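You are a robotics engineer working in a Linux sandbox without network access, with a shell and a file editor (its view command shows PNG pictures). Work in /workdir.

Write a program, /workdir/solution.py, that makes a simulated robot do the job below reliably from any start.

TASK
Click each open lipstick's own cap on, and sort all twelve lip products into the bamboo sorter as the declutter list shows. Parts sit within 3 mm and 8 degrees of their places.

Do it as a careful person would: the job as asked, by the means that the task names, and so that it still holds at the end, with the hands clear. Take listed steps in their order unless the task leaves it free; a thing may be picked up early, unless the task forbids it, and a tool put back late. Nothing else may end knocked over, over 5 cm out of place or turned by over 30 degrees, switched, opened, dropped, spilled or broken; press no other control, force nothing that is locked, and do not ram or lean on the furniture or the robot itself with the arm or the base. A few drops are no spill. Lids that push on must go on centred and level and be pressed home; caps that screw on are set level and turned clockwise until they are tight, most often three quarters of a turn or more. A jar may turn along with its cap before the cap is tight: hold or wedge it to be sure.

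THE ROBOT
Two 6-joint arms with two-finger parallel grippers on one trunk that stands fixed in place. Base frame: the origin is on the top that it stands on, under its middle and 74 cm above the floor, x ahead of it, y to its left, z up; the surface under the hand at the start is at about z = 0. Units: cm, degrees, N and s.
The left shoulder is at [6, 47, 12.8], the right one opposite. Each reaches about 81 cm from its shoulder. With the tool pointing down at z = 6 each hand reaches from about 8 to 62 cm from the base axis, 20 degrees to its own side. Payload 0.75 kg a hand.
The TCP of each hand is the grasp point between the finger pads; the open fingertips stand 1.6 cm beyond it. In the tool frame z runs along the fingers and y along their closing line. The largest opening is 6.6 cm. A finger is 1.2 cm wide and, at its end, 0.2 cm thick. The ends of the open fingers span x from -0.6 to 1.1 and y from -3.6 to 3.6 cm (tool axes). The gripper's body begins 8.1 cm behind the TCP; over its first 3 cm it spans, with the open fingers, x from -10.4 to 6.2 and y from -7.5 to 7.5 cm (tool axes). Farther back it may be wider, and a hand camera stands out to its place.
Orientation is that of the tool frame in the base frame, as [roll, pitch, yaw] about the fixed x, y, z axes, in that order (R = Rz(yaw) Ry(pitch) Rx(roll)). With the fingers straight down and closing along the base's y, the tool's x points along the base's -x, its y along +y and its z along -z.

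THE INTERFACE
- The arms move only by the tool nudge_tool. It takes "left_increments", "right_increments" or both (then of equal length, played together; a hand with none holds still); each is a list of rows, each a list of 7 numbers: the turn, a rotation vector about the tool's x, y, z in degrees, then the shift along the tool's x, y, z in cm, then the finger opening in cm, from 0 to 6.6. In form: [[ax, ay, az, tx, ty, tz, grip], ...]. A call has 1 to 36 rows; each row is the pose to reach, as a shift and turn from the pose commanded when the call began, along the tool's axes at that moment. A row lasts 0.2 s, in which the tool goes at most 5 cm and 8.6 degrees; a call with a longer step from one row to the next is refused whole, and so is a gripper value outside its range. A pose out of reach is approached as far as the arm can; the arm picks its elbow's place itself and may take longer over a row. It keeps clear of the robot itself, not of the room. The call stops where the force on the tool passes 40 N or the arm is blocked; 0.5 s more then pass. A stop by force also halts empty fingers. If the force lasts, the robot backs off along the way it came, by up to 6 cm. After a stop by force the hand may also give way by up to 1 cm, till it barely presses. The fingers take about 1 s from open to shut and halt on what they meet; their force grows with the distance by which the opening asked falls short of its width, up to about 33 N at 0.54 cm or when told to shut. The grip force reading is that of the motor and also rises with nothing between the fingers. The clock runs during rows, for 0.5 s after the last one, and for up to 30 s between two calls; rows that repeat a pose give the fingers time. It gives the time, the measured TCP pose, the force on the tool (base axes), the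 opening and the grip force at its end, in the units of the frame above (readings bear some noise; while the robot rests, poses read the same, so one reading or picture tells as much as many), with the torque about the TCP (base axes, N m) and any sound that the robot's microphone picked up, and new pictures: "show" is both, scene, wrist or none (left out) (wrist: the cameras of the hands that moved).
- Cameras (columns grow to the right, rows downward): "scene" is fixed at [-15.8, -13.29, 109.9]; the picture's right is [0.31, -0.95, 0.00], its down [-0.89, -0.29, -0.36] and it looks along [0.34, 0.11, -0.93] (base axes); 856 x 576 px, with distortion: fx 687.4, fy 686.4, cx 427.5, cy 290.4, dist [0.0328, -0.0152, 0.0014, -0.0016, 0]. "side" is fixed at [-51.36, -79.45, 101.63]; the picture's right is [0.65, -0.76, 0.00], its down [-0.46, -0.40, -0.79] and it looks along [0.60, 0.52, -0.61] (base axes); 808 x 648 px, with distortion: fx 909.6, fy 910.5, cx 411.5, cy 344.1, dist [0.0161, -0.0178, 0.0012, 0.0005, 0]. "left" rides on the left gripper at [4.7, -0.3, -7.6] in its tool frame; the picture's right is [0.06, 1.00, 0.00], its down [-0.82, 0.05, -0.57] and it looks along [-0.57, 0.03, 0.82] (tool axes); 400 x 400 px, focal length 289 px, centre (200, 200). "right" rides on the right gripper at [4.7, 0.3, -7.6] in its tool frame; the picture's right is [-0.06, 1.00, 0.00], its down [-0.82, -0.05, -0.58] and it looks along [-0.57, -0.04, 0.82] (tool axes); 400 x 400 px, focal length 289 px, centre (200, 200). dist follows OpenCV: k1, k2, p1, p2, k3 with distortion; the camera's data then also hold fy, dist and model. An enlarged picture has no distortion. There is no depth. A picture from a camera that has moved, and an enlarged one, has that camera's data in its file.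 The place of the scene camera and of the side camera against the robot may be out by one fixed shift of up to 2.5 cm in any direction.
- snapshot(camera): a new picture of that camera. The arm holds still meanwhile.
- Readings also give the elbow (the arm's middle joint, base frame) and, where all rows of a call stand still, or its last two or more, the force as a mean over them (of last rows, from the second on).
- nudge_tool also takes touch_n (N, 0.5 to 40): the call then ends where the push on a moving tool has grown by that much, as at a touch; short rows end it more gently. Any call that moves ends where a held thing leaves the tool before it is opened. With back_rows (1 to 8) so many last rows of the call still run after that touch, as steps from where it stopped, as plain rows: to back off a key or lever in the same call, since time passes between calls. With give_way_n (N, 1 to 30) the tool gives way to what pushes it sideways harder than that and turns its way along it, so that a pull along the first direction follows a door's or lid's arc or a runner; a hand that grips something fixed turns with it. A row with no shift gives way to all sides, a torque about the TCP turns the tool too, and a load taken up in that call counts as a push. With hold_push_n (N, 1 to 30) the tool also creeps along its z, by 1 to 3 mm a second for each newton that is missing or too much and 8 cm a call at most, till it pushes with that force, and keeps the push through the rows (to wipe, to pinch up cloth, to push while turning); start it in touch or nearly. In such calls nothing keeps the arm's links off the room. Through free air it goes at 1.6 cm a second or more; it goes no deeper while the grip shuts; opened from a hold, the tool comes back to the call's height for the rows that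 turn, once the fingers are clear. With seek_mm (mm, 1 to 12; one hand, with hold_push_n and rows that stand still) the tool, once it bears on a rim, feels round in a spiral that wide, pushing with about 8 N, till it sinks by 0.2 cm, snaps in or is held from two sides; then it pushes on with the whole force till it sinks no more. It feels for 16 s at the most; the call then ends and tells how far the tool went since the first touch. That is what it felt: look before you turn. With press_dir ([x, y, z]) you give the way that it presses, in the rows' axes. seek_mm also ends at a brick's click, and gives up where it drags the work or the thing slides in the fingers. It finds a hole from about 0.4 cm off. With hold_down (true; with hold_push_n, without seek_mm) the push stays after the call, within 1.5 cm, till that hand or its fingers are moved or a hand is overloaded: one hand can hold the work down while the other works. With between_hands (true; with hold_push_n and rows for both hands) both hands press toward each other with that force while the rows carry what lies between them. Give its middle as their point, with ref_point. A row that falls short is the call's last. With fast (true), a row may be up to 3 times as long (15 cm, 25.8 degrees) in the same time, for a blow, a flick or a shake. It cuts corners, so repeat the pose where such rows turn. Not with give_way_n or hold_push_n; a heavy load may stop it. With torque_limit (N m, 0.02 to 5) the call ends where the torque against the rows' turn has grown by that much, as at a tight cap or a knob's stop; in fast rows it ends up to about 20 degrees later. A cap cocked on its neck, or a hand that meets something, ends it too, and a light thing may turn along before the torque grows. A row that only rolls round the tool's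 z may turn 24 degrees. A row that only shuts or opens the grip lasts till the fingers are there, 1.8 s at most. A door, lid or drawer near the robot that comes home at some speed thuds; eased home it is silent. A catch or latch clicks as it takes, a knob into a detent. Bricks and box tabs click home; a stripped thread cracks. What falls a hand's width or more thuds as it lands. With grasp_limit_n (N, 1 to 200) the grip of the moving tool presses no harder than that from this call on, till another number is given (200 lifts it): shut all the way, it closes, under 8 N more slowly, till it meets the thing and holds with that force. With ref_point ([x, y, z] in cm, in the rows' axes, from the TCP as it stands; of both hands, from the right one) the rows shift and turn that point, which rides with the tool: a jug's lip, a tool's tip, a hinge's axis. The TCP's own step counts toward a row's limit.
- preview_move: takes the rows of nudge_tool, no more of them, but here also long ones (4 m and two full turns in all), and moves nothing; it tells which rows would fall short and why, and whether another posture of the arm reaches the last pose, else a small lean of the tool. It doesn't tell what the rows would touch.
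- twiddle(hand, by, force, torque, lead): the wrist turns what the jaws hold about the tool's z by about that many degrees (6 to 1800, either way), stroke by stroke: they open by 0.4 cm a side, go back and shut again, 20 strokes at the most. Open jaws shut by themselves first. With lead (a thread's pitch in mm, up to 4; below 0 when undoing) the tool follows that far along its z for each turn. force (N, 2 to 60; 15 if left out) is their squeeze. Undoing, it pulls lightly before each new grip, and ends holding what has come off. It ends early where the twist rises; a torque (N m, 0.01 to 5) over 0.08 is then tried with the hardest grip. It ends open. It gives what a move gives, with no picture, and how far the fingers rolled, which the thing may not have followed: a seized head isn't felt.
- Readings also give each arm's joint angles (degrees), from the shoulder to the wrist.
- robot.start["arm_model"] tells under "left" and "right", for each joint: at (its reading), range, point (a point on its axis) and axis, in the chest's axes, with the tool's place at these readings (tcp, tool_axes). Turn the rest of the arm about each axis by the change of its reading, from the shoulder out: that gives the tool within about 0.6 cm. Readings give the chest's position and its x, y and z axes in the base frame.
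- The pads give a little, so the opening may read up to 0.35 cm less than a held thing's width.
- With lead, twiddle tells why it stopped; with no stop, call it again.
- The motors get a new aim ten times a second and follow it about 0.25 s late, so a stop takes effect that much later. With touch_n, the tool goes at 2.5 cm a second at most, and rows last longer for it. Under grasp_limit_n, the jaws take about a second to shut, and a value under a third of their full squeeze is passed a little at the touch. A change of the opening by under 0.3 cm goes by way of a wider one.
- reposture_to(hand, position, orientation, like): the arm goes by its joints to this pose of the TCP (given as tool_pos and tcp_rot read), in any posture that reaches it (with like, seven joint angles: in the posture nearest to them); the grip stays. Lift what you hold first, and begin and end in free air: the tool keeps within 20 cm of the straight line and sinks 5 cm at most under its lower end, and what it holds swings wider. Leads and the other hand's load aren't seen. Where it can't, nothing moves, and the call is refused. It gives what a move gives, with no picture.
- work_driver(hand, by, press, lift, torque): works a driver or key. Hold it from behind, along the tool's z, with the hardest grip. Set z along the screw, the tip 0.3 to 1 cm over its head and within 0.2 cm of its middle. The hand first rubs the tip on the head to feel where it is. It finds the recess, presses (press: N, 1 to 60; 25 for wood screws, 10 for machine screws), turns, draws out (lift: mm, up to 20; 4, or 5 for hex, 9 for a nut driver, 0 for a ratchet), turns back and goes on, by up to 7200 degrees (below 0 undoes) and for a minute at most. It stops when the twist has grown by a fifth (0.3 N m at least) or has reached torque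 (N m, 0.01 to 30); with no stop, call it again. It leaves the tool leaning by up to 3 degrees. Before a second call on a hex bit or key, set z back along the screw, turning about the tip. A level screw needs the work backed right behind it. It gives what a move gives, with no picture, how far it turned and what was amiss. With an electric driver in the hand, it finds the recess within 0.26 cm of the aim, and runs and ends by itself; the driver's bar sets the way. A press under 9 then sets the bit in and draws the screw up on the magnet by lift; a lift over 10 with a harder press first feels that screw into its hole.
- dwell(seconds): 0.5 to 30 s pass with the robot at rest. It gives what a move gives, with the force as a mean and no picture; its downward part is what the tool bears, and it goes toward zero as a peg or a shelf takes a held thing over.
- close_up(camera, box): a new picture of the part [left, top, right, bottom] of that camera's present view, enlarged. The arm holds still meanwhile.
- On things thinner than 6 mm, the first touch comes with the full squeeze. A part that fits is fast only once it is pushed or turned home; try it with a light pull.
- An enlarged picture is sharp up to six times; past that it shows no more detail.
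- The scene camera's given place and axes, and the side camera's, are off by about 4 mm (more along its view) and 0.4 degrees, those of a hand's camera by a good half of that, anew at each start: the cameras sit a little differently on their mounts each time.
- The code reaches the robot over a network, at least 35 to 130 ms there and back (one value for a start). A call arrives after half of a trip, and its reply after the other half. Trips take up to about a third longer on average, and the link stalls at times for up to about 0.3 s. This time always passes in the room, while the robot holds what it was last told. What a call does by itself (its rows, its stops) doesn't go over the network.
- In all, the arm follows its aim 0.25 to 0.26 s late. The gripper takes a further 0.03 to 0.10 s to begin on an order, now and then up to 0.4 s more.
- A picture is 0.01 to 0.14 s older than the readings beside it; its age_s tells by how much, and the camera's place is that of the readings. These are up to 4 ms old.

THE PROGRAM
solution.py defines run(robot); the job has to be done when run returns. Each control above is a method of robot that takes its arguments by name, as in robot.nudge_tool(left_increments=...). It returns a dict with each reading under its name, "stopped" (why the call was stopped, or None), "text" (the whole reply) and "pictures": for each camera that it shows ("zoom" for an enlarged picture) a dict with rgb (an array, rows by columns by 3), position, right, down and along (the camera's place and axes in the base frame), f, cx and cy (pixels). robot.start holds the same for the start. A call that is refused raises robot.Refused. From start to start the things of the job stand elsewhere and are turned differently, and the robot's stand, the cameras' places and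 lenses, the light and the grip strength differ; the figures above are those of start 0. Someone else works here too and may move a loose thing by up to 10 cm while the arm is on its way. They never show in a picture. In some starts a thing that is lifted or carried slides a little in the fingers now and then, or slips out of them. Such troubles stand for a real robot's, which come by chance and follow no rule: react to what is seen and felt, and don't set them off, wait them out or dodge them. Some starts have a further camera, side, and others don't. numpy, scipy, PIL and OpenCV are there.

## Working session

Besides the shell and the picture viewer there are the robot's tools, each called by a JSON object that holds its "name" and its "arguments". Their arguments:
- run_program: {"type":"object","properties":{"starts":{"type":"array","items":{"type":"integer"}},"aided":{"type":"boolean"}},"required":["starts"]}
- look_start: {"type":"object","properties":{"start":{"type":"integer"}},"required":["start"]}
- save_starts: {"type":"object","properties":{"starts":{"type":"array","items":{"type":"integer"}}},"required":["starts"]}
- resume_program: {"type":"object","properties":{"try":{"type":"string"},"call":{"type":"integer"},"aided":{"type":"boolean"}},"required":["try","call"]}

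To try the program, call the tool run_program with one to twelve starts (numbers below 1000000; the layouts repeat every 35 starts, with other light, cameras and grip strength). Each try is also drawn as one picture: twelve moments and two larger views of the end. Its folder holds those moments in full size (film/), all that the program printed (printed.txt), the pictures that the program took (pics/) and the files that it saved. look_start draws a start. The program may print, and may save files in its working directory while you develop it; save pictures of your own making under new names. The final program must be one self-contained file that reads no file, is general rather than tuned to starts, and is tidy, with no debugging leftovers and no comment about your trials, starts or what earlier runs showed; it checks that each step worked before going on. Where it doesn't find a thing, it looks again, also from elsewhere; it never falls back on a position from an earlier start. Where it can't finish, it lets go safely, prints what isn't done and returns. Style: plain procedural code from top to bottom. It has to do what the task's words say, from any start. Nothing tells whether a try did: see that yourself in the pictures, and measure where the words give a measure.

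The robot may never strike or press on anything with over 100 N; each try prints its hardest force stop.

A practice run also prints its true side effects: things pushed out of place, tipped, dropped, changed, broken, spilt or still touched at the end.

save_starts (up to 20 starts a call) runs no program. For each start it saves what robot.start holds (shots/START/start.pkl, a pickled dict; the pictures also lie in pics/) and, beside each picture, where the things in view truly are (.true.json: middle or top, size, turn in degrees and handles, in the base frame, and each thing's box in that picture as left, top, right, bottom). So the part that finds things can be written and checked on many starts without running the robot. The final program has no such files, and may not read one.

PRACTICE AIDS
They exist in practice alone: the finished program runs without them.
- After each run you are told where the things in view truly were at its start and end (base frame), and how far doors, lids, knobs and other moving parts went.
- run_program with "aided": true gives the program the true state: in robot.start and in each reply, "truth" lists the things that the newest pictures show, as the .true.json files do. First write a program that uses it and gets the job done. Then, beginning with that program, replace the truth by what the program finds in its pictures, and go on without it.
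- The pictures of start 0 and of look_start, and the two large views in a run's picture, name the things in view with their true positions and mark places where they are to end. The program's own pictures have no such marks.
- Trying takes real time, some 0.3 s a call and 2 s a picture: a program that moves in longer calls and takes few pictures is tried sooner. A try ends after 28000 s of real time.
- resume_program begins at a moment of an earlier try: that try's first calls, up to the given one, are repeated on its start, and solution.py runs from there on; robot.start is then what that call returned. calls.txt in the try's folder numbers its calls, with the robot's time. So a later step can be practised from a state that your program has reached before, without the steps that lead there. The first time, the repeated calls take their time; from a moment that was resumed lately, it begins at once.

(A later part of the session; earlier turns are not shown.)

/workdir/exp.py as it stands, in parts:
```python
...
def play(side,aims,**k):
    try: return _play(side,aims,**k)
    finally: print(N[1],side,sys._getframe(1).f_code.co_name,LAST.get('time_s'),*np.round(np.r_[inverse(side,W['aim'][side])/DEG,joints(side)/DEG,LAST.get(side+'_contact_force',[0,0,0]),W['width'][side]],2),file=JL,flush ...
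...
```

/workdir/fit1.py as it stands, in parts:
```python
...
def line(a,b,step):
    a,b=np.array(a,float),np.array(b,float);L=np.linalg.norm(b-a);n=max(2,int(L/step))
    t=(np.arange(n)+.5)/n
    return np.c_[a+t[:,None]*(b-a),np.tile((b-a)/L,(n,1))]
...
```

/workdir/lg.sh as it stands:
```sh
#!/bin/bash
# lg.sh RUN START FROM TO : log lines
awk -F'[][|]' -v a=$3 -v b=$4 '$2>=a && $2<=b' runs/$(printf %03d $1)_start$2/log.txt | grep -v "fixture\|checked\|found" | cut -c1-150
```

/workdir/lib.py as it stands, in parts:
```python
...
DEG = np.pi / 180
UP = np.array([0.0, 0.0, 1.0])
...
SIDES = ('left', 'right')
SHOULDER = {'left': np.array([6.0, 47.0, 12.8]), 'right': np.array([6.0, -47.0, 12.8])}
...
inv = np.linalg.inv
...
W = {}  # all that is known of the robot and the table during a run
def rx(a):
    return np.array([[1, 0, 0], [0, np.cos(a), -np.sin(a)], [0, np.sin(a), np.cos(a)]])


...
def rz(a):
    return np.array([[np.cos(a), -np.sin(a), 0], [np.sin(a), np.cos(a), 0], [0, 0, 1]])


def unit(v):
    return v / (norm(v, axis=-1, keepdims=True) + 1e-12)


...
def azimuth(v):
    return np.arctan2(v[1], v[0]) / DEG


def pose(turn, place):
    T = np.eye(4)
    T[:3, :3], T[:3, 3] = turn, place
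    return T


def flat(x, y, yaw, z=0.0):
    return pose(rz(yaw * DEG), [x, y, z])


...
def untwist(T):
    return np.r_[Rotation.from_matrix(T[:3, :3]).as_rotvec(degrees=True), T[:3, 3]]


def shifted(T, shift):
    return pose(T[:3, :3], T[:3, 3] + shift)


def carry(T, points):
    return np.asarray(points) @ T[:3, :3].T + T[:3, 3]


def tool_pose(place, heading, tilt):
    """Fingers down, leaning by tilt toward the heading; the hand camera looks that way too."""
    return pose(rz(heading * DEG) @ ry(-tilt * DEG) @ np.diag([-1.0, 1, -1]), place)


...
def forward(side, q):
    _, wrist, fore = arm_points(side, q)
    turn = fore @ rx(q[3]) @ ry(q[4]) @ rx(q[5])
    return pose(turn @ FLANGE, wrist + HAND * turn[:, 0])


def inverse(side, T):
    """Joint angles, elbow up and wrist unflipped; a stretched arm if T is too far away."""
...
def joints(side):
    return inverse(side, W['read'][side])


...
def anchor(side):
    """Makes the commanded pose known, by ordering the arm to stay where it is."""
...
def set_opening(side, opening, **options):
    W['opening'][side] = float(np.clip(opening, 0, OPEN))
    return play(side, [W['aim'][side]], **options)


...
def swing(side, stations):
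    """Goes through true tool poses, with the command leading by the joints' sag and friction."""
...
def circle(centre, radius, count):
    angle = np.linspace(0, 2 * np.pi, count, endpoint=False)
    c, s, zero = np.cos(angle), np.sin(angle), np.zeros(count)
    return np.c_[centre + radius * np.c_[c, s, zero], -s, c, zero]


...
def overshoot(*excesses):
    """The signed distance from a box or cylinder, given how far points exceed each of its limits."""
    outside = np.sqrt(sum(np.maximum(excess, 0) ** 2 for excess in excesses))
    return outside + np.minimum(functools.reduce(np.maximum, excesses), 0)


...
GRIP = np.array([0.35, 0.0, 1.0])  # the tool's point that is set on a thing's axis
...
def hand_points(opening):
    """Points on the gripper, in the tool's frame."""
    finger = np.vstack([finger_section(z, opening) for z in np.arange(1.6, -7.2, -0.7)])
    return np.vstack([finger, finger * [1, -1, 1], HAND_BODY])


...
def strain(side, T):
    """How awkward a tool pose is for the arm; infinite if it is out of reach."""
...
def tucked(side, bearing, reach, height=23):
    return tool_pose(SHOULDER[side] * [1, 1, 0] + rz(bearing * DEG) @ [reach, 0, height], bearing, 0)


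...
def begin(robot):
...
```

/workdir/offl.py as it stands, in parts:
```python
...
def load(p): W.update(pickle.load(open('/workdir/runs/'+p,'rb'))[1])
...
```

```bash
cd /workdir; grep -n "preview" *.py | head -20
```

```text
(no output)
```

```bash
cd /workdir; ./lg.sh 29 45 600 700 | head -60; cat offl.py
```

```text
[602|2501] locate tangerine 0.94 0.52 [ 35.12 -11.92   0.81] moved [ 0.09 -0.15 -0.  ]
[602|2522] == plan aqua 11.90 right tilt 30.00 heading 86.59 [ 19.61 -49.58   2.71] -> [25.54 11.01  2.35]
[605|2567] locate aqua 0.91 0.61 [ 19.05 -47.24   0.  ] moved [0.02 0.19 0.  ]
[607|2572] locate aqua 0.92 0.59 [ 19.07 -47.26   0.  ] moved [ 0.02 -0.02 -0.  ]
[614|2581] setback the right arm did not follow
[631|2655] == plan aqua 11.75 right tilt 22.00 heading 90.40 [ 19.66 -49.25   2.69] -> [25.54 11.01  2.35]
[633|2691] locate aqua 0.90 0.66 [ 19.08 -47.31   0.  ] moved [ 0.01 -0.05  0.  ]
[635|2695] locate aqua 0.89 0.66 [ 19.07 -47.28   0.  ] moved [-0.01  0.03  0.  ]
[639|2699] setback the right arm did not follow
[656|2763] == plan aqua 12.69 right tilt 22.00 heading 90.56 [ 19.84 -50.56   2.69] -> [25.54 11.01  2.35]
[658|2790] locate aqua 0.88 0.65 [ 19.07 -47.28   0.  ] moved [ 0. -0.  0.]
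[660|2793] locate aqua 0.91 0.58 [ 19.08 -47.28   0.  ] moved [0. 0. 0.]
[664|2799] grip [ 0.02 -0.09 -1.7 ] [-0.29 -0.24 -0.19]
[664|2799] setback the right hand does not get down to the KEEP gloss
[681|2857] == plan aqua 12.71 right tilt 12.00 heading 93.85 [ 19.64 -49.09   2.61] -> [25.54 11.01  2.35]
[683|2886] locate aqua 0.85 0.70 [ 19.05 -47.33   0.  ] moved [-0.02 -0.05 -0.  ]
[685|2890] locate aqua 0.86 0.69 [ 19.07 -47.33   0.  ] moved [0.01 0.   0.  ]
[688|2894] setback the right arm did not follow
import os,sys
os.makedirs('/tmp/o',exist_ok=True);os.chdir('/tmp/o');sys.path.insert(0,'/workdir')
from exp import *
import exp
exp.LOG=sys.stdout
def load(p): W.update(pickle.load(open('/workdir/runs/'+p,'rb'))[1])
def desc(p):
    cost,side,hold,start=p
    return 'none' if hold is None else f'{cost:.1f} {side} tilt {np.arcsin(hold[0,2])/DEG:.0f} hd {azimuth(-start[:,0]):.0f}'
```

```bash
cd /workdir; ls runs/029_start45 runs/029_start45/film | head -60; ls runs/029_start45/d | grep survey
```

```text
runs/029_start45:
calls.txt
d
film
film.png
joints.txt
log.txt
pics
printed.txt
s114.pkl
s157.pkl
s185.pkl
s216.pkl
s244.pkl
s271.pkl
s301.pkl
s328.pkl
s355.pkl
s384.pkl
s411.pkl
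s437.pkl
s459.pkl
s516.pkl
s544.pkl
s56.pkl
s572.pkl
s602.pkl
s631.pkl
s656.pkl
s681.pkl
s705.pkl
s729.pkl
s753.pkl
s85.pkl
solution.py

runs/029_start45/film:
00_0s.png
01_71s.png
02_97s.png
03_153s.png
04_219s.png
05_307s.png
06_387s.png
07_577s.png
08_871s.png
09_1153s.png
10_1281s.png
11_1486s.png
survey0631.jpg
survey0631.pkl
survey0656.jpg
survey0656.pkl
survey0681.jpg
survey0681.pkl
survey0705.jpg
survey0705.pkl
survey0729.jpg
survey0729.pkl
survey0753.jpg
survey0753.pkl
```

View /workdir/runs/029_start45/film/09_1153s.png

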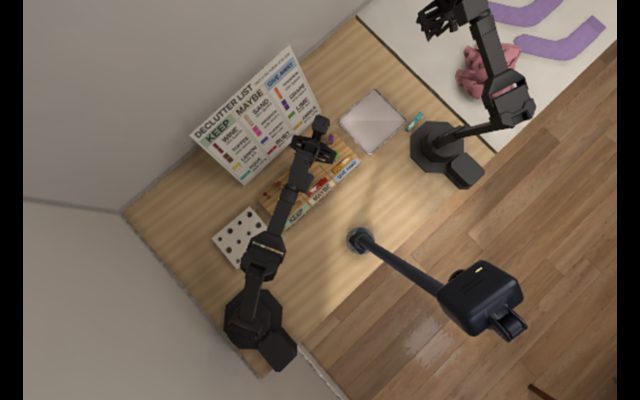

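```bash
cd /workdir; cat > solution.py <<'EOF'
import sys; sys.path.insert(0,'/workdir')
from exp import *
def run(robot):
    begin(robot)
    side='right'
    swing(side,[tucked(side,-20,24,16)])
    G=flat(19.05,-47.3,-82)
    def rows(Ts): return [[*untwist(inv(W['aim'][side])@T).tolist(),2.8] for T in Ts]
    set_opening(side,2.8)
    for tilt,across,lean in ((22,-.8,18),(22,-.8,-18),(45,-2.5,18),(45,-2.5,-18)):
        hold=tool_pose([across,0,1.7],0,tilt)@pose(np.eye(3),-GRIP)
        pivot=pose(np.eye(3),carry(hold,GRIP))
        T=G@flat(0,0,180)@pivot@pose(rx(lean*DEG),0)@inv(pivot)@hold
        t0=time.time()
        r=robot.preview_move(right_increments=rows([shifted(T,h*UP) for h in (10,6,4,3,2,1,0)]))
        print(tilt,across,lean,inverse(side,T)/DEG,time.time()-t0);print({k:v for k,v in r.items() if k not in('pictures',)})
EOF
```

```text
(no output)
```

{"name": "run_program", "arguments": {"starts": [45]}}

```text
start 45: the program ran to its end; ended at 4 s after 6 calls; force stops 0; side effects: none; picture: runs/030_start45/film.png
truly, at the start (base frame, cm): slim wine lipstick middle [35.1, 28.2, 4.8], turned -92.0 degrees; slim sand lipstick middle [35.4, 37.4, 4.8], turned -92.0 degrees; slim tangerine lipstick middle [30.0, 32.9, 4.8], turned -92.0 degrees; toffee lipstick middle [16.8, 12.4, 3.4], turned 95.0 degrees; magenta lipstick middle [11.0, 32.4, 3.4], turned -176.0 degrees; grape lipstick middle [41.2, 15.4, 3.4], turned -39.0 degrees; lemon balm pot middle [36.4, -31.3, 1.6], turned 18.0 degrees; blueberry balm pot middle [8.9, -19.2, 1.2], turned -71.0 degrees; lime balm pot middle [24.8, -37.0, 1.6], turned -179.0 degrees; square aqua gloss middle [19.0, -47.4, 0.9], turned -82.0 degrees; square ruby gloss middle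 [28.5, -47.9, 0.9], turned -174.0 degrees; square amber gloss middle [49.0, -43.6, 0.9], turned 31.0 degrees; slim wine lipstick cap middle [44.2, 29.6, 2.1], turned -90.0 degrees; slim sand lipstick cap middle [38.3, 25.0, 2.1], turned -46.0 degrees; slim tangerine lipstick cap middle [26.5, 40.7, 2.1], turned -78.0 degrees; toffee lipstick cap middle [46.5, 24.3, 1.9], turned -100.0 degrees
truly, at the end (base frame, cm): slim wine lipstick middle [35.1, 28.2, 4.8], turned -92.0 degrees; slim sand lipstick middle [35.4, 37.4, 4.8], turned -92.0 degrees; slim tangerine lipstick middle [30.0, 32.9, 4.8], turned -92.0 degrees; toffee lipstick middle [16.8, 12.4, 3.4], turned 95.0 degrees; magenta lipstick middle [11.0, 32.4, 3.4], turned -176.0 degrees; grape lipstick middle [41.2, 15.4, 3.4], turned -39.0 degrees; lemon balm pot middle [36.4, -31.3, 1.6], turned 18.0 degrees; blueberry balm pot middle [8.9, -19.2, 1.2], turned -71.0 degrees; lime balm pot middle [24.8, -37.0, 1.6], turned -179.0 degrees; square aqua gloss middle [19.0, -47.4, 0.9], turned -82.0 degrees; square ruby gloss middle [28.5, -47.9, 0.9], turned -174.0 degrees; square amber gloss middle [49.0, -43.6, 0.9], turned 31.0 degrees; slim wine lipstick cap middle [44.2, 29.6, 2.1], turned -90.0 degrees; slim sand lipstick cap middle [38.3, 25.0, 2.1], turned -46.0 degrees; slim tangerine lipstick cap middle [26.5, 40.7, 2.1], turned -78.0 degrees; toffee lipstick cap middle [46.5, 24.3, 1.9], turned -100.0 degrees
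22 -0.8 18 [ -20.9    -6.95  146.89   11.91   66.61 -122.7 ] 0.24458098411560059
{'stopped': None, 'text': 'every row is in reach', 'every row is in reach': ''}
22 -0.8 -18 [ -48.87  -26.26  163.47   31.9    57.29 -171.36] 0.4529716968536377
{'stopped': None, 'text': "right hand would fall short: row 2, 3, 4, 5, 6, 7 (row 2: the arm would meet the robot's body; short by 0.6 cm and 0.0 degrees; no clear posture reaches the last pose from here)", 'right hand would fall short': "row 2, 3, 4, 5, 6, 7 (row 2: the arm would meet the robot's body; short by 0.6 cm and 0.0 degrees; no clear posture reaches the last pose from here)"}
45 -2.5 18 [ -39.6     8.36  140.03   18.88   77.18 -142.08] 0.3044602870941162
{'stopped': None, 'text': 'every row is in reach', 'every row is in reach': ''}
45 -2.5 -18 [-58.85   1.76 150.47  30.51  70.6  173.96] 0.3623809814453125
{'stopped': None, 'text': 'right hand would fall short: row 2, 3, 4, 5, 6, 7 (row 2: joint 6 at its end (1 is at the shoulder); short by 1.6 cm and 0.0 degrees; no clear posture reaches the last pose from here; it does with the tool turned by [-10.0, 20.0, 20.0] degrees about the base axes)', 'right hand would fall short': 'row 2, 3, 4, 5, 6, 7 (row 2: joint 6 at its end (1 is at the shoulder); short by 1.6 cm and 0.0 degrees; no clear posture reaches the last pose from here; it does with the tool turned by [-10.0, 20.0, 20.0] degrees about the base axes)'}
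```

```bash
cd /workdir; awk '($1>=605 && $1<=615) || ($1>=635 && $1<=640)|| ($1>=660 && $1<=665)|| ($1>=685 && $1<=689)' runs/029_start45/joints.txt
cat > /tmp/a.py <<'EOF'
import sys;sys.path.insert(0,'/workdir')
from offl import *
load('029_start45/s602.pkl')
print(W['calibration']['right'])
for l in open('/workdir/runs/029_start45/joints.txt'):
    w=l.split()
    if int(w[0]) in (613,638,663,664,687):
        a=np.array(w[4:10],float)*DEG;q=np.array(w[10:16],float)*DEG
        for n,x in (('aim',a),('read',q)):
            T=forward('right',x);P=carry(T,hand_points(2.8))-[6,-47,0]
            d=overshoot(np.hypot(P[:,0],P[:,1])-10,P[:,2]-7.6);i=d.argmin()
            print(w[0],n,T[:3,3],T[:3,2],d[i],hand_points(2.8)[i],np.hypot(*P[i,:2]),P[i,2])
EOF
python3 /tmp/a.py
```

```text
606 right swing 1206.8 -28.6 -5.96 143.29 12.27 75.84 -131.6 -29.92 -6.32 141.42 11.68 78.21 -131.72 0.7 -0.5 2.7 2.79
608 right close_in 1208.9 -27.35 -3.97 144.76 13.2 72.28 -131.56 -28.83 -5.52 142.17 12.2 76.44 -131.46 0.7 0.4 2.7 2.79
609 right close_in 1209.8 -27.54 -3.06 145.62 13.23 70.59 -132.11 -28.82 -5.53 142.2 12.2 76.42 -131.46 0.0 -0.4 2.6 2.79
610 right close_in 1210.6 -27.74 -2.1 146.42 13.26 68.89 -132.66 -28.91 -5.51 142.22 12.23 76.45 -131.58 1.1 -0.4 2.2 2.79
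611 right close_in 1211.4 -27.93 -1.04 147.16 13.31 67.18 -133.22 -28.84 -5.45 142.21 12.2 76.47 -131.53 0.9 -0.6 1.9 2.79
612 right close_in 1212.2 -28.13 0.07 147.83 13.37 65.47 -133.78 -28.84 -5.45 142.24 12.2 76.44 -131.53 0.6 -0.6 2.6 2.79
614 right close_in 1213.1 -28.87 -5.43 142.32 12.19 76.34 -131.58 -28.87 -5.43 142.32 12.19 76.34 -131.58 -0.7 -0.2 1.5 2.79
636 right close_in 1267.2 -22.11 -7.3 146.22 8.99 68.52 -125.18 -23.1 -11.05 142.78 8.24 75.62 -124.63 1.2 -1.0 3.3 2.81
637 right close_in 1268.1 -22.01 -4.64 147.67 9.33 64.46 -125.82 -23.1 -11.08 142.83 8.25 75.59 -124.63 1.6 -0.5 2.5 2.81
639 right close_in 1269.8 -23.04 -11.29 142.78 8.27 75.85 -124.58 -23.05 -11.02 142.85 8.21 75.59 -124.59 1.1 0.7 1.2 2.81
661 right close_in 1318.6 -24.59 -6.69 143.91 7.67 70.52 -126.69 -25.25 -7.46 142.93 7.29 72.0 -126.8 1.3 -0.2 2.1 2.8
662 right close_in 1320.5 -25.05 -7.11 144.25 7.44 70.63 -127.0 -25.4 -7.71 143.17 7.02 72.27 -126.85 0.9 -1.2 3.2 2.8
663 right sink 1321.3 -25.05 -3.77 145.38 7.67 66.2 -127.63 -25.46 -7.67 143.18 7.08 72.28 -126.95 1.7 -0.4 3.0 2.8
664 right sink 1322.1 -25.05 -0.17 146.26 7.97 61.76 -128.31 -25.46 -7.71 143.22 7.08 72.27 -126.95 0.1 -0.2 3.0 2.8
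686 right close_in 1370.1 -13.74 -10.6 148.01 2.97 64.49 -114.75 -14.32 -15.43 144.13 2.66 73.37 -114.24 1.5 0.6 2.6 2.82
688 right close_in 1371.7 -14.31 -15.58 144.11 2.68 73.42 -114.24 -14.34 -15.36 144.24 2.69 73.19 -114.19 1.2 0.7 0.1 2.82
[-0.36  0.19 -0.08  1.89 -0.32  1.79 -0.   -0.11  0.08 -0.07 -0.02 -0.   -0.11 -0.13 -0.1   0.16 -0.05  0.1   0.06 -0.08 -0.    0.23 -0.3 ]
663 aim [ 19.21 -50.48   2.03] [-0.37  0.31 -0.88] 1.174323975217675 [-2.76  3.99 -4.  ] 11.157962154194747 7.7953469944066285
663 read [ 19.42 -50.79   4.34] [-0.37  0.3  -0.88] 1.5886587220692654 [-1.74  3.12 -1.9 ] 11.58846369876313 7.624892025199005
664 aim [ 19.22 -50.48   0.33] [-0.37  0.31 -0.88] 1.1612418831343678 [-2.76  3.99 -4.  ] 11.161241883134368 6.099734994430094
664 read [ 19.4  -50.78   4.34] [-0.37  0.3  -0.88] 1.5700538801631823 [-1.74  3.12 -1.9 ] 11.569867067178647 7.624219372481104
```

```bash
cd /workdir; cat > solution.py <<'EOF'
import sys; sys.path.insert(0,'/workdir')
from exp import *
def run(robot):
    begin(robot)
    side='right'
    swing(side,[tucked(side,-20,24,16)])
    def rows(Ts): return [[*untwist(inv(W['aim'][side])@T).tolist(),2.8] for T in Ts]
    set_opening(side,2.8)
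    for q in ((-28.84,-5.45,142.24,12.2,76.44,-131.53),(-23.1,-11.08,142.83,8.25,75.59,-124.63),(-25.46,-7.71,143.22,7.08,72.27,-126.95),(-14.32,-15.43,144.13,2.66,73.37,-114.24)):
        T=forward(side,np.array(q)*DEG)
        swing(side,[shifted(T,4*UP)])
        r=robot.preview_move(right_increments=rows([shifted(T,h*UP) for h in (4,3,2,1,0,-1,-2)]))
        print(T[:3,3],T[:3,2],r['text'])
        try: r=play(side,[shifted(T,h*UP) for h in (4,3,2,1,0,-1,-2)])
        except Setback as e: print(e)
        print(LAST['text'][:700])
        print(W['read'][side][:3,3]);anchor(side)
        swing(side,[shifted(T,6*UP)])
EOF
```

```text
(no output)
```

{"name": "run_program", "arguments": {"starts": [0]}}

```text
start 0: the program ran to its end; ended at 29 s after 22 calls; force stops 0; side effects: none; picture: runs/031_start0/film.png
truly, at the start (base frame, cm): slim wine lipstick middle [35.6, 28.4, 4.8], turned -90.0 degrees; slim sand lipstick middle [35.6, 37.6, 4.8], turned -90.0 degrees; slim tangerine lipstick middle [30.4, 33.0, 4.8], turned -90.0 degrees; toffee lipstick middle [17.7, 10.8, 3.4], turned 48.0 degrees; magenta lipstick middle [13.7, 2.3, 3.4], turned -98.0 degrees; grape lipstick middle [52.8, 23.8, 3.4], turned -66.0 degrees; lemon balm pot middle [47.5, -47.5, 1.2], turned -102.0 degrees; blueberry balm pot middle [36.7, -41.9, 1.6], turned -96.0 degrees; lime balm pot middle [18.4, -27.7, 1.2], turned 84.0 degrees; square aqua gloss middle [32.2, -28.2, 1.3], turned 148.0 degrees; square ruby gloss middle [43.3, -34.8, 0.9], turned -92.0 degrees; square amber gloss middle [16.5, -18.1, 0.9], turned -110.0 degrees; slim wine lipstick cap middle [31.2, 41.8, 2.1], turned -115.0 degrees; slim sand lipstick cap middle [20.9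, 25.2, 2.1], turned -24.0 degrees; slim tangerine lipstick cap middle [41.6, 9.5, 2.1], turned -146.0 degrees; toffee lipstick cap middle [14.8, 19.7, 1.9], turned -140.0 degrees
truly, at the end (base frame, cm): slim wine lipstick middle [35.6, 28.4, 4.8], turned -90.0 degrees; slim sand lipstick middle [35.6, 37.6, 4.8], turned -90.0 degrees; slim tangerine lipstick middle [30.4, 33.0, 4.8], turned -90.0 degrees; toffee lipstick middle [17.7, 10.8, 3.4], turned 48.0 degrees; magenta lipstick middle [13.7, 2.3, 3.4], turned -98.0 degrees; grape lipstick middle [52.8, 23.8, 3.4], turned -66.0 degrees; lemon balm pot middle [47.5, -47.5, 1.2], turned -102.0 degrees; blueberry balm pot middle [36.7, -41.9, 1.6], turned -96.0 degrees; lime balm pot middle [18.4, -27.7, 1.2], turned 84.0 degrees; square aqua gloss middle [32.2, -28.2, 1.3], turned 148.0 degrees; square ruby gloss middle [43.3, -34.8, 0.9], turned -92.0 degrees; square amber gloss middle [16.5, -18.1, 0.9], turned -110.0 degrees; slim wine lipstick cap middle [31.2, 41.8, 2.1], turned -115.0 degrees; slim sand lipstick cap middle [20.9, 25.2, 2.1], turned -24.0 degrees; slim tangerine lipstick cap middle [41.6, 9.5, 2.1], turned -146.0 degrees; toffee lipstick cap middle [14.8, 19.7, 1.9], turned -140.0 degrees
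s: [33.5, 41.32, 32.64]
left_tcp_rot: [179.9, -0.8, 180.0]
left_contact_force: [-0.5, 0.2, -1.3]
left_ft_torque: [0.02, -0.06, 0.03]
left_gripper_width: 6.57
left_grasp_force: 0.1
left_joint angles: [11.6, -11.6, 0.0, 83.7, 0.0, 108.7, 11.6]
left_elbow: [6.03, 47.09, 43.52]
right_tool_pos: [19.41, -49.8, 5.36]
right_tcp_rot: [160.0, 20.1, -85.9]
right_contact_force: [0.7, 0.2, 2.1]
right_ft_torque: [0.08, 0.2, 0.04]
right_gripper_width: 2.78
right_grasp_force: 0.0
right_joint angles: [-22.9, -10.4, 0.0, 143.2, 7.9, 74.4, -124.6]
right_elbow: [6.24, -47.25, 43.59]
right hand out of reach, approached as far as the arm can: row 6 (row 6: the arm would meet the robot's b
[ 19.41 -49.8    5.36]
[ 19.4  -50.78   4.34] [-0.37  0.3  -0.88] every row is in reach
time_s: 21.1
left_tool_pos: [33.51, 41.32, 32.64]
left_tcp_rot: [179.9, -0.8, 180.0]
left_contact_force: [-1.0, 0.1, -1.1]
left_ft_torque: [0.04, -0.08, 0.01]
left_gripper_width: 6.57
left_grasp_force: 0.1
left_joint angles: [11.6, -11.6, 0.0, 83.7, 0.1, 108.7, 11.6]
left_elbow: [6.03, 47.09, 43.52]
right_tool_pos: [19.52, -50.77, 2.37]
right_tcp_rot: [159.8, 20.6, -86.4]
right_contact_force: [1.0, -1.7, 3.3]
right_ft_torque: [0.03, 0.2, 0.07]
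right_gripper_width: 2.78
right_grasp_force: 0.0
right_joint angles: [-25.4, -3.6, 0.0, 144.3, 7.5, 67.3, -127.5]
right_elbow: [9.54, -48.56, 42.97]
right joints allow a turn about the tool's z of: [40.0, 0.0]
chest position: [0.01, 0.01, 12.79]
chest 
[ 19.52 -50.77   2.37]
[ 19.51 -49.53   6.04] [-0.35  0.14 -0.93] right hand would fall short: row 6, 7 (row 6: the arm would meet the robot's body; short by 0.5 cm and 0.0 degrees; no clear posture reaches the last pose from here; it does with the tool turned by [-11.0, 9.0, 5.0] degrees about the base axes)
time_s: 27.0
left_tool_pos: [33.51, 41.32, 32.63]
left_tcp_rot: [179.9, -0.8, 180.0]
left_contact_force: [-1.8, 0.1, -0.1]
left_ft_torque: [-0.02, -0.02, -0.02]
left_gripper_width: 6.57
left_grasp_force: 0.0
left_joint angles: [11.6, -11.6, 0.0, 83.7, 0.1, 108.7, 11.6]
left_elbow: [6.03, 47.09, 43.52]
right_tool_pos: [19.47, -49.58, 6.15]
right_tcp_rot: [160.6, 10.8, -83.4]
right_contact_force: [0.5, -0.4, 1.8]
right_ft_torque: [0.08, 0.18, -0.07]
right_gripper_width: 2.78
right_grasp_force: 0.1
right_joint angles: [-14.5, -15.7, 0.0, 144.1, 2.7, 73.5, -114.3]
right_elbow: [3.99, -46.48, 43.15]
right hand out of reach, approached as far as the arm can: row 6 (row 6: the arm would meet the ro
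[ 19.47 -49.58   6.15]
```

```bash
cd /workdir; cat > solution.py <<'EOF'
import sys; sys.path.insert(0,'/workdir')
from exp import *
import re
def run(robot):
    begin(robot)
    rng=np.random.default_rng(1);out=[]
    for side in SIDES:
        swing(side,[tucked(side,0,26,16)])
        def rows(Ts): return [[*untwist(inv(W['aim'][side])@T).tolist(),2.8] for T in Ts]
        set_opening(side,2.8)
        n=0
        while n<110:
            b=rng.uniform(-10,60)*(1 if side=='right' else -1);z=rng.uniform(1.5,7);hd=b+rng.uniform(-115,115);tilt=rng.uniform(-20,45);lean=rng.uniform(-25,25)*(rng.random()<.6)
            Ts=[tool_pose(SHOULDER[side]*[1,1,0]+rz(b*DEG)@[r,0,z],hd,tilt)@pose(rx(lean*DEG),0) for r in np.r_[26,np.arange(20,9.6,-.3)]]
            if any(strain(side,T)==np.inf for T in Ts[:18]): continue
            n+=1
            t=robot.preview_move(**{side+'_increments':rows(Ts)})['text']
            out.append((side,Ts,t))
    pickle.dump(out,open('pv.pkl','wb'))
EOF
```

```text
(no output)
```

{"name": "run_program", "arguments": {"starts": [45,0]}}

```text
start 45: the program ran to its end; ended at 35 s after 224 calls; force stops 0; side effects: none; picture: runs/032_start45/film.png
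truly, at the start (base frame, cm): slim wine lipstick middle [35.1, 28.2, 4.8], turned -92.0 degrees; slim sand lipstick middle [35.4, 37.4, 4.8], turned -92.0 degrees; slim tangerine lipstick middle [30.0, 32.9, 4.8], turned -92.0 degrees; toffee lipstick middle [16.8, 12.4, 3.4], turned 95.0 degrees; magenta lipstick middle [11.0, 32.4, 3.4], turned -176.0 degrees; grape lipstick middle [41.2, 15.4, 3.4], turned -39.0 degrees; lemon balm pot middle [36.4, -31.3, 1.6], turned 18.0 degrees; blueberry balm pot middle [8.9, -19.2, 1.2], turned -71.0 degrees; lime balm pot middle [24.8, -37.0, 1.6], turned -179.0 degrees; square aqua gloss middle [19.0, -47.4, 0.9], turned -82.0 degrees; square ruby gloss middle [28.5, -47.9, 0.9], turned -174.0 degrees; square amber gloss middle [49.0, -43.6, 0.9], turned 31.0 degrees; slim wine lipstick cap middle [44.2, 29.6, 2.1], turned -90.0 degrees; slim sand lipstick cap middle [38.3, 25.0, 2.1], turned -46.0 degrees; slim tangerine lipstick cap middle [26.5, 40.7, 2.1], turned -78.0 degrees; toffee lipstick cap middle [46.5, 24.3, 1.9], turned -100.0 degrees
truly, at the end (base frame, cm): slim wine lipstick middle [35.1, 28.2, 4.8], turned -92.0 degrees; slim sand lipstick middle [35.4, 37.4, 4.8], turned -92.0 degrees; slim tangerine lipstick middle [30.0, 32.9, 4.8], turned -92.0 degrees; toffee lipstick middle [16.8, 12.4, 3.4], turned 95.0 degrees; magenta lipstick middle [11.0, 32.4, 3.4], turned -176.0 degrees; grape lipstick middle [41.2, 15.4, 3.4], turned -39.0 degrees; lemon balm pot middle [36.4, -31.3, 1.6], turned 18.0 degrees; blueberry balm pot middle [8.9, -19.2, 1.2], turned -71.0 degrees; lime balm pot middle [24.8, -37.0, 1.6], turned -179.0 degrees; square aqua gloss middle [19.0, -47.4, 0.9], turned -82.0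 degrees; square ruby gloss middle [28.5, -47.9, 0.9], turned -174.0 degrees; square amber gloss middle [49.0, -43.6, 0.9], turned 31.0 degrees; slim wine lipstick cap middle [44.2, 29.6, 2.1], turned -90.0 degrees; slim sand lipstick cap middle [38.3, 25.0, 2.1], turned -46.0 degrees; slim tangerine lipstick cap middle [26.5, 40.7, 2.1], turned -78.0 degrees; toffee lipstick cap middle [46.5, 24.3, 1.9], turned -100.0 degrees

start 0: the program ran to its end; ended at 22 s after 224 calls; force stops 0; side effects: none; picture: runs/032_start0/film.png
truly, at the start (base frame, cm): slim wine lipstick middle [35.6, 28.4, 4.8], turned -90.0 degrees; slim sand lipstick middle [35.6, 37.6, 4.8], turned -90.0 degrees; slim tangerine lipstick middle [30.4, 33.0, 4.8], turned -90.0 degrees; toffee lipstick middle [17.7, 10.8, 3.4], turned 48.0 degrees; magenta lipstick middle [13.7, 2.3, 3.4], turned -98.0 degrees; grape lipstick middle [52.8, 23.8, 3.4], turned -66.0 degrees; lemon balm pot middle [47.5, -47.5, 1.2], turned -102.0 degrees; blueberry balm pot middle [36.7, -41.9, 1.6], turned -96.0 degrees; lime balm pot middle [18.4, -27.7, 1.2], turned 84.0 degrees; square aqua gloss middle [32.2, -28.2, 1.3], turned 148.0 degrees; square ruby gloss middle [43.3, -34.8, 0.9], turned -92.0 degrees; square amber gloss middle [16.5, -18.1, 0.9], turned -110.0 degrees; slim wine lipstick cap middle [31.2, 41.8, 2.1], turned -115.0 degrees; slim sand lipstick cap middle [20.9, 25.2, 2.1], turned -24.0 degrees; slim tangerine lipstick cap middle [41.6, 9.5, 2.1], turned -146.0 degrees; toffee lipstick cap middle [14.8, 19.7, 1.9], turned -140.0 degrees
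truly, at the end (base frame, cm): slim wine lipstick middle [35.6, 28.4, 4.8], turned -90.0 degrees; slim sand lipstick middle [35.6, 37.6, 4.8], turned -90.0 degrees; slim tangerine lipstick middle [30.4, 33.0, 4.8], turned -90.0 degrees; toffee lipstick middle [17.7, 10.8, 3.4], turned 48.0 degrees; magenta lipstick middle [13.7, 2.3, 3.4], turned -98.0 degrees; grape lipstick middle [52.8, 23.8, 3.4], turned -66.0 degrees; lemon balm pot middle [47.5, -47.5, 1.2], turned -102.0 degrees; blueberry balm pot middle [36.7, -41.9, 1.6], turned -96.0 degrees; lime balm pot middle [18.4, -27.7, 1.2], turned 84.0 degrees; square aqua gloss middle [32.2, -28.2, 1.3], turned 148.0 degrees; square ruby gloss middle [43.3, -34.8, 0.9], turned -92.0 degrees; square amber gloss middle [16.5, -18.1, 0.9], turned -110.0 degrees; slim wine lipstick cap middle [31.2, 41.8, 2.1], turned -115.0 degrees; slim sand lipstick cap middle [20.9, 25.2, 2.1], turned -24.0 degrees; slim tangerine lipstick cap middle [41.6, 9.5, 2.1], turned -146.0 degrees; toffee lipstick cap middle [14.8, 19.7, 1.9], turned -140.0 degrees
```

```bash
cd /workdir; cat > /tmp/a.py <<'EOF'
import sys;sys.path.insert(0,'/workdir')
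from offl import *
import re,collections,glob
D={}
for s in (45,0):
    D[s]=pickle.load(open(f'/workdir/runs/032_start{s}/pv.pkl','rb'))
def parse(t):
    m=re.search(r'\(row (\d+): ([^;]*); short by ([\d.]+) cm and ([\d.]+)',t)
    return (int(m[1]),m[2],float(m[3])) if m else (None,t[:30],0)
print(collections.Counter(parse(t)[1][:30] for _,_,t in D[0]))
diff=[(parse(a[2])[0] or 0)-(parse(b[2])[0] or 0) for a,b in zip(D[0],D[45])]
print(collections.Counter(diff[:110]),collections.Counter(diff[110:]))
k=0
for side,Ts,t in D[0]:
    r,w,sh=parse(t)
    if r and 'body' in w and r>2:
        T=Ts[r-1];P=carry(T,hand_points(2.8))-SHOULDER[side]*[1,1,0]
        d=overshoot(np.hypot(P[:,0],P[:,1])-10,P[:,2]-7.6);i=d.argmin()
        k+=1
        if k<45: print(side[0],r,sh,f'{d[i]:.1f}',hand_points(2.8)[i].round(1),f'{np.hypot(*P[i,:2]):.1f} {P[i,2]:.1f} az {azimuth(P[i]):.0f}')
EOF
python3 /tmp/a.py
```

```text
Counter({"the arm would meet the robot's": 220})
Counter({0: 105, -1: 5}) Counter({0: 107, 1: 2, -1: 1})
l 18 0.3 0.5 [ 2.8 -4.2 -4.7] 10.5 7.8 az -3
l 27 0.6 0.8 [1.  1.7 1.6] 10.8 2.2 az -43
l 19 0.4 0.1 [ 2.8  4.2 -4.7] 9.9 7.7 az -4
l 26 0.4 0.9 [ 2.1  1.8 -2.6] 10.7 8.2 az -49
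l 29 0.3 0.4 [ 1.  -1.7  1.6] 10.4 3.1 az -1
l 17 0.5 1.0 [ 2.8  4.2 -4.7] 11.0 6.9 az -47
l 21 0.5 0.9 [ 2.6  4.  -4. ] 10.9 6.9 az -27
l 26 0.4 0.8 [ 2.3  3.7 -3.3] 10.8 7.7 az -36
l 21 0.5 0.9 [ 2.1  3.4 -2.6] 10.6 8.2 az -37
l 20 0.4 0.6 [ 2.8  4.2 -4.7] 10.6 7.4 az -53
l 25 0.4 0.6 [ 2.6 -4.  -4. ] 10.6 6.3 az -59
l 18 0.3 1.0 [ 2.3  3.7 -3.3] 10.8 8.0 az -57
l 21 0.4 0.2 [ 2.6 -4.  -4. ] 10.2 7.4 az -65
l 17 0.5 0.5 [ 6.4 -1.4 -6.6] 9.5 8.1 az -20
l 21 0.6 0.8 [ 1.8  3.1 -1.9] 10.7 8.0 az -29
l 17 0.4 -0.1 [ 2.8 -4.2 -5.4] 9.9 7.2 az -4
l 19 0.4 0.2 [ 2.3  3.7 -3.3] 10.2 7.5 az -69
l 14 0.6 0.4 [ 2.8 -4.2 -6.8] 10.4 7.7 az 16
l 26 0.4 0.8 [ 2.1  1.8 -2.6] 10.7 7.9 az -25
l 24 0.6 0.1 [ 1.5  2.8 -1.2] 10.1 7.7 az -3
l 25 0.4 0.8 [-1.7 -3.1 -1.9] 10.8 7.6 az -18
l 20 0.4 0.2 [ 0.9  4.2 -4.7] 10.2 7.1 az -69
l 20 0.4 0.8 [-2.1 -3.4 -2.6] 10.6 8.2 az -18
l 20 0.5 0.9 [ 2.8  4.2 -5.4] 10.9 7.8 az 19
l 22 0.5 0.7 [ 2.3  3.7 -3.3] 10.6 7.9 az -33
l 15 0.5 0.7 [ 2.2 -7.8 -7.2] 7.2 8.3 az 25
l 16 0.5 0.8 [ 2.8 -4.2 -6.1] 10.8 7.6 az 21
l 6 0.5 0.8 [ 0.7 -7.8 -7.2] 10.3 8.4 az 19
l 23 0.6 0.6 [ 0.7 -7.8 -7.2] 10.6 7.8 az -8
l 20 0.3 1.0 [ 0.8 -3.7 -3.3] 10.8 8.2 az -55
l 21 0.4 1.1 [-2.1 -3.4 -2.6] 11.0 8.2 az -31
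l 20 0.4 1.3 [ 1.8 -3.1 -1.9] 11.3 7.7 az -35
l 22 0.5 0.7 [ 2.1  3.4 -2.6] 10.7 7.4 az -60
l 26 0.5 0.3 [ 1.  -1.7  1.6] 10.3 1.2 az 6
l 28 0.4 0.1 [1.  1.7 1.6] 10.1 1.3 az -9
l 20 0.3 0.6 [ 2.3  3.7 -3.3] 10.4 8.1 az -13
l 4 0.4 0.5 [ 2.2  7.8 -7.2] 10.5 6.9 az -58
l 13 0.4 0.3 [ 2.8 -4.2 -4.7] 10.3 7.7 az 3
l 7 0.4 0.1 [ 0.7  7.8 -7.2] 10.1 7.4 az -62
l 21 0.5 0.7 [ 2.8  2.  -4.7] 10.7 7.7 az 3
l 18 0.5 0.7 [ 2.6 -4.  -4. ] 10.5 8.1 az -50
l 19 0.3 1.0 [ 2.6  4.  -4. ] 11.0 7.8 az -32
l 16 0.4 0.4 [-3.   4.2 -4.7] 10.4 7.2 az -7
l 29 0.5 0.1 [ 2.3  1.9 -3.3] 10.1 7.6 az -3
```

```bash
cd /workdir; cat > /tmp/a.py <<'EOF'
import sys;sys.path.insert(0,'/workdir')
from offl import *
import re,collections,glob
D=pickle.load(open(f'/workdir/runs/032_start0/pv.pkl','rb'))
def parse(t):
    m=re.search(r'\(row (\d+): ([^;]*); short by ([\d.]+) cm and ([\d.]+)',t)
    return (int(m[1]),m[2],float(m[3])) if m else (None,t[:30],0)
B=[]
for side,Ts,t in D:
    r,w,sh=parse(t)
    if r>2:
        T=shifted(Ts[r-1],sh*unit(Ts[0][:3,3]-Ts[5][:3,3]));B.append((side,T))
im=np.full((600,1200,3),255,np.uint8)
for side,T in B:
    P=carry(T,hand_points(2.8))-SHOULDER[side]*[1,1,0]
    d=overshoot(np.hypot(P[:,0],P[:,1])-10,P[:,2]-7.6);i=d.argmin()
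    c=(255,0,0) if side=='left' else (0,0,255)
    for p in P[(P[:,2]<7.6)&(np.hypot(P[:,0],P[:,1])<13)]: cv2.circle(im,(int(300-p[1]*22),int(400-p[0]*22)),1,c,-1)
    for p in P[(P[:,2]<12)&(np.hypot(P[:,0],P[:,1])<13)]: cv2.circle(im,(int(600+np.hypot(*p[:2])*44),int(590-p[2]*44)),1,c,-1)
for r in (10,11,12): cv2.circle(im,(300,400),r*22,(0,160,0),1);cv2.line(im,(600+r*44,0),(600+r*44,600),(0,160,0))
for z in (7,8,9): cv2.line(im,(600,590-z*44),(1200,590-z*44),(0,160,0))
cv2.imwrite('/workdir/v/a.png',im)
pickle.dump(B,open('/tmp/B.pkl','wb'))
EOF
python3 /tmp/a.py
```

```text
(no output)
```

View /workdir/v/a.png

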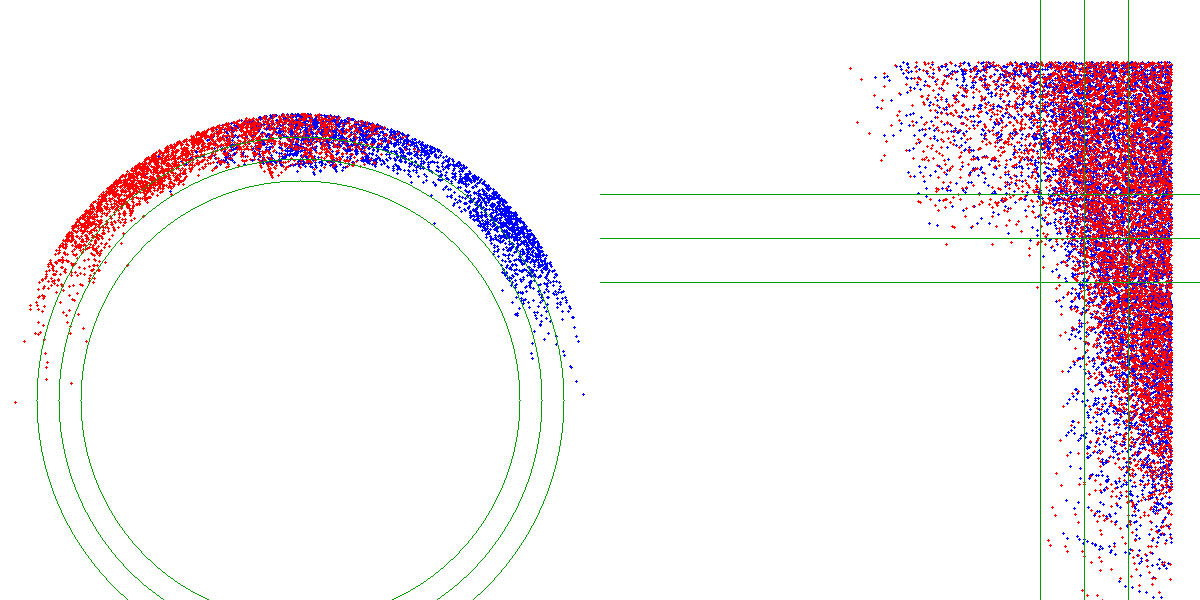

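```bash
cd /workdir; cat > /tmp/a.py <<'EOF'
import sys;sys.path.insert(0,'/workdir')
from offl import *
B=pickle.load(open('/tmp/B.pkl','rb'))
for q in ((-28.84,-5.45,142.24,12.2,76.44,-131.53),(-23.1,-11.08,142.83,8.25,75.59,-124.63),(-25.46,-7.71,143.22,7.08,72.27,-126.95),(-14.32,-15.43,144.13,2.66,73.37,-114.24)): B.append(('right',forward('right',np.array(q)*DEG)))
PP=[carry(T,hand_points(2.8))-SHOULDER[side]*[1,1,0] for side,T in B]
def res(x,mode):
    out=[]
    for P in PP:
        a=np.arctan2(P[:,1],P[:,0]);r=np.hypot(P[:,0]-x[2],P[:,1])
        if mode==1: r=r*np.cos((a+np.pi/8)%(np.pi/4)-np.pi/8)
        out.append(overshoot(r-x[0],P[:,2]-x[1]).min()-x[3])
    return np.array(out)
for mode in (0,1):
    s=least_squares(res,[10,7.6,0,1],args=(mode,),loss='soft_l1',f_scale=.2);r=res(s.x,mode)
    print(mode,s.x,np.percentile(r,[0,5,25,50,75,95,99,100]),r[-4:])
r=res([10,7.6,0,0],0);print(np.percentile(r,[0,5,25,50,75,95,99,100]),r[-4:])
r=res([10.6,8,0,0],0);print(np.percentile(r,[0,5,25,50,75,95,99,100]),r[-4:])
EOF
python3 /tmp/a.py
```

```text
0 [ 23.33  20.27   0.11 -12.26] [-1.14 -0.58 -0.2   0.01  0.19  0.33  0.39  0.42] [0.22 0.23 0.4  0.18]
1 [11.35  8.59  0.04 -0.58] [-1.01 -0.43 -0.18 -0.    0.22  0.49  0.57  0.64] [0.35 0.36 0.28 0.32]
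[-0.05  0.33  0.81  1.12  1.35  1.53  1.62  1.65] [1.4  1.44 1.57 1.36]
[-0.65 -0.17  0.21  0.45  0.72  0.86  0.95  0.97] [0.8  0.84 0.97 0.76]
```

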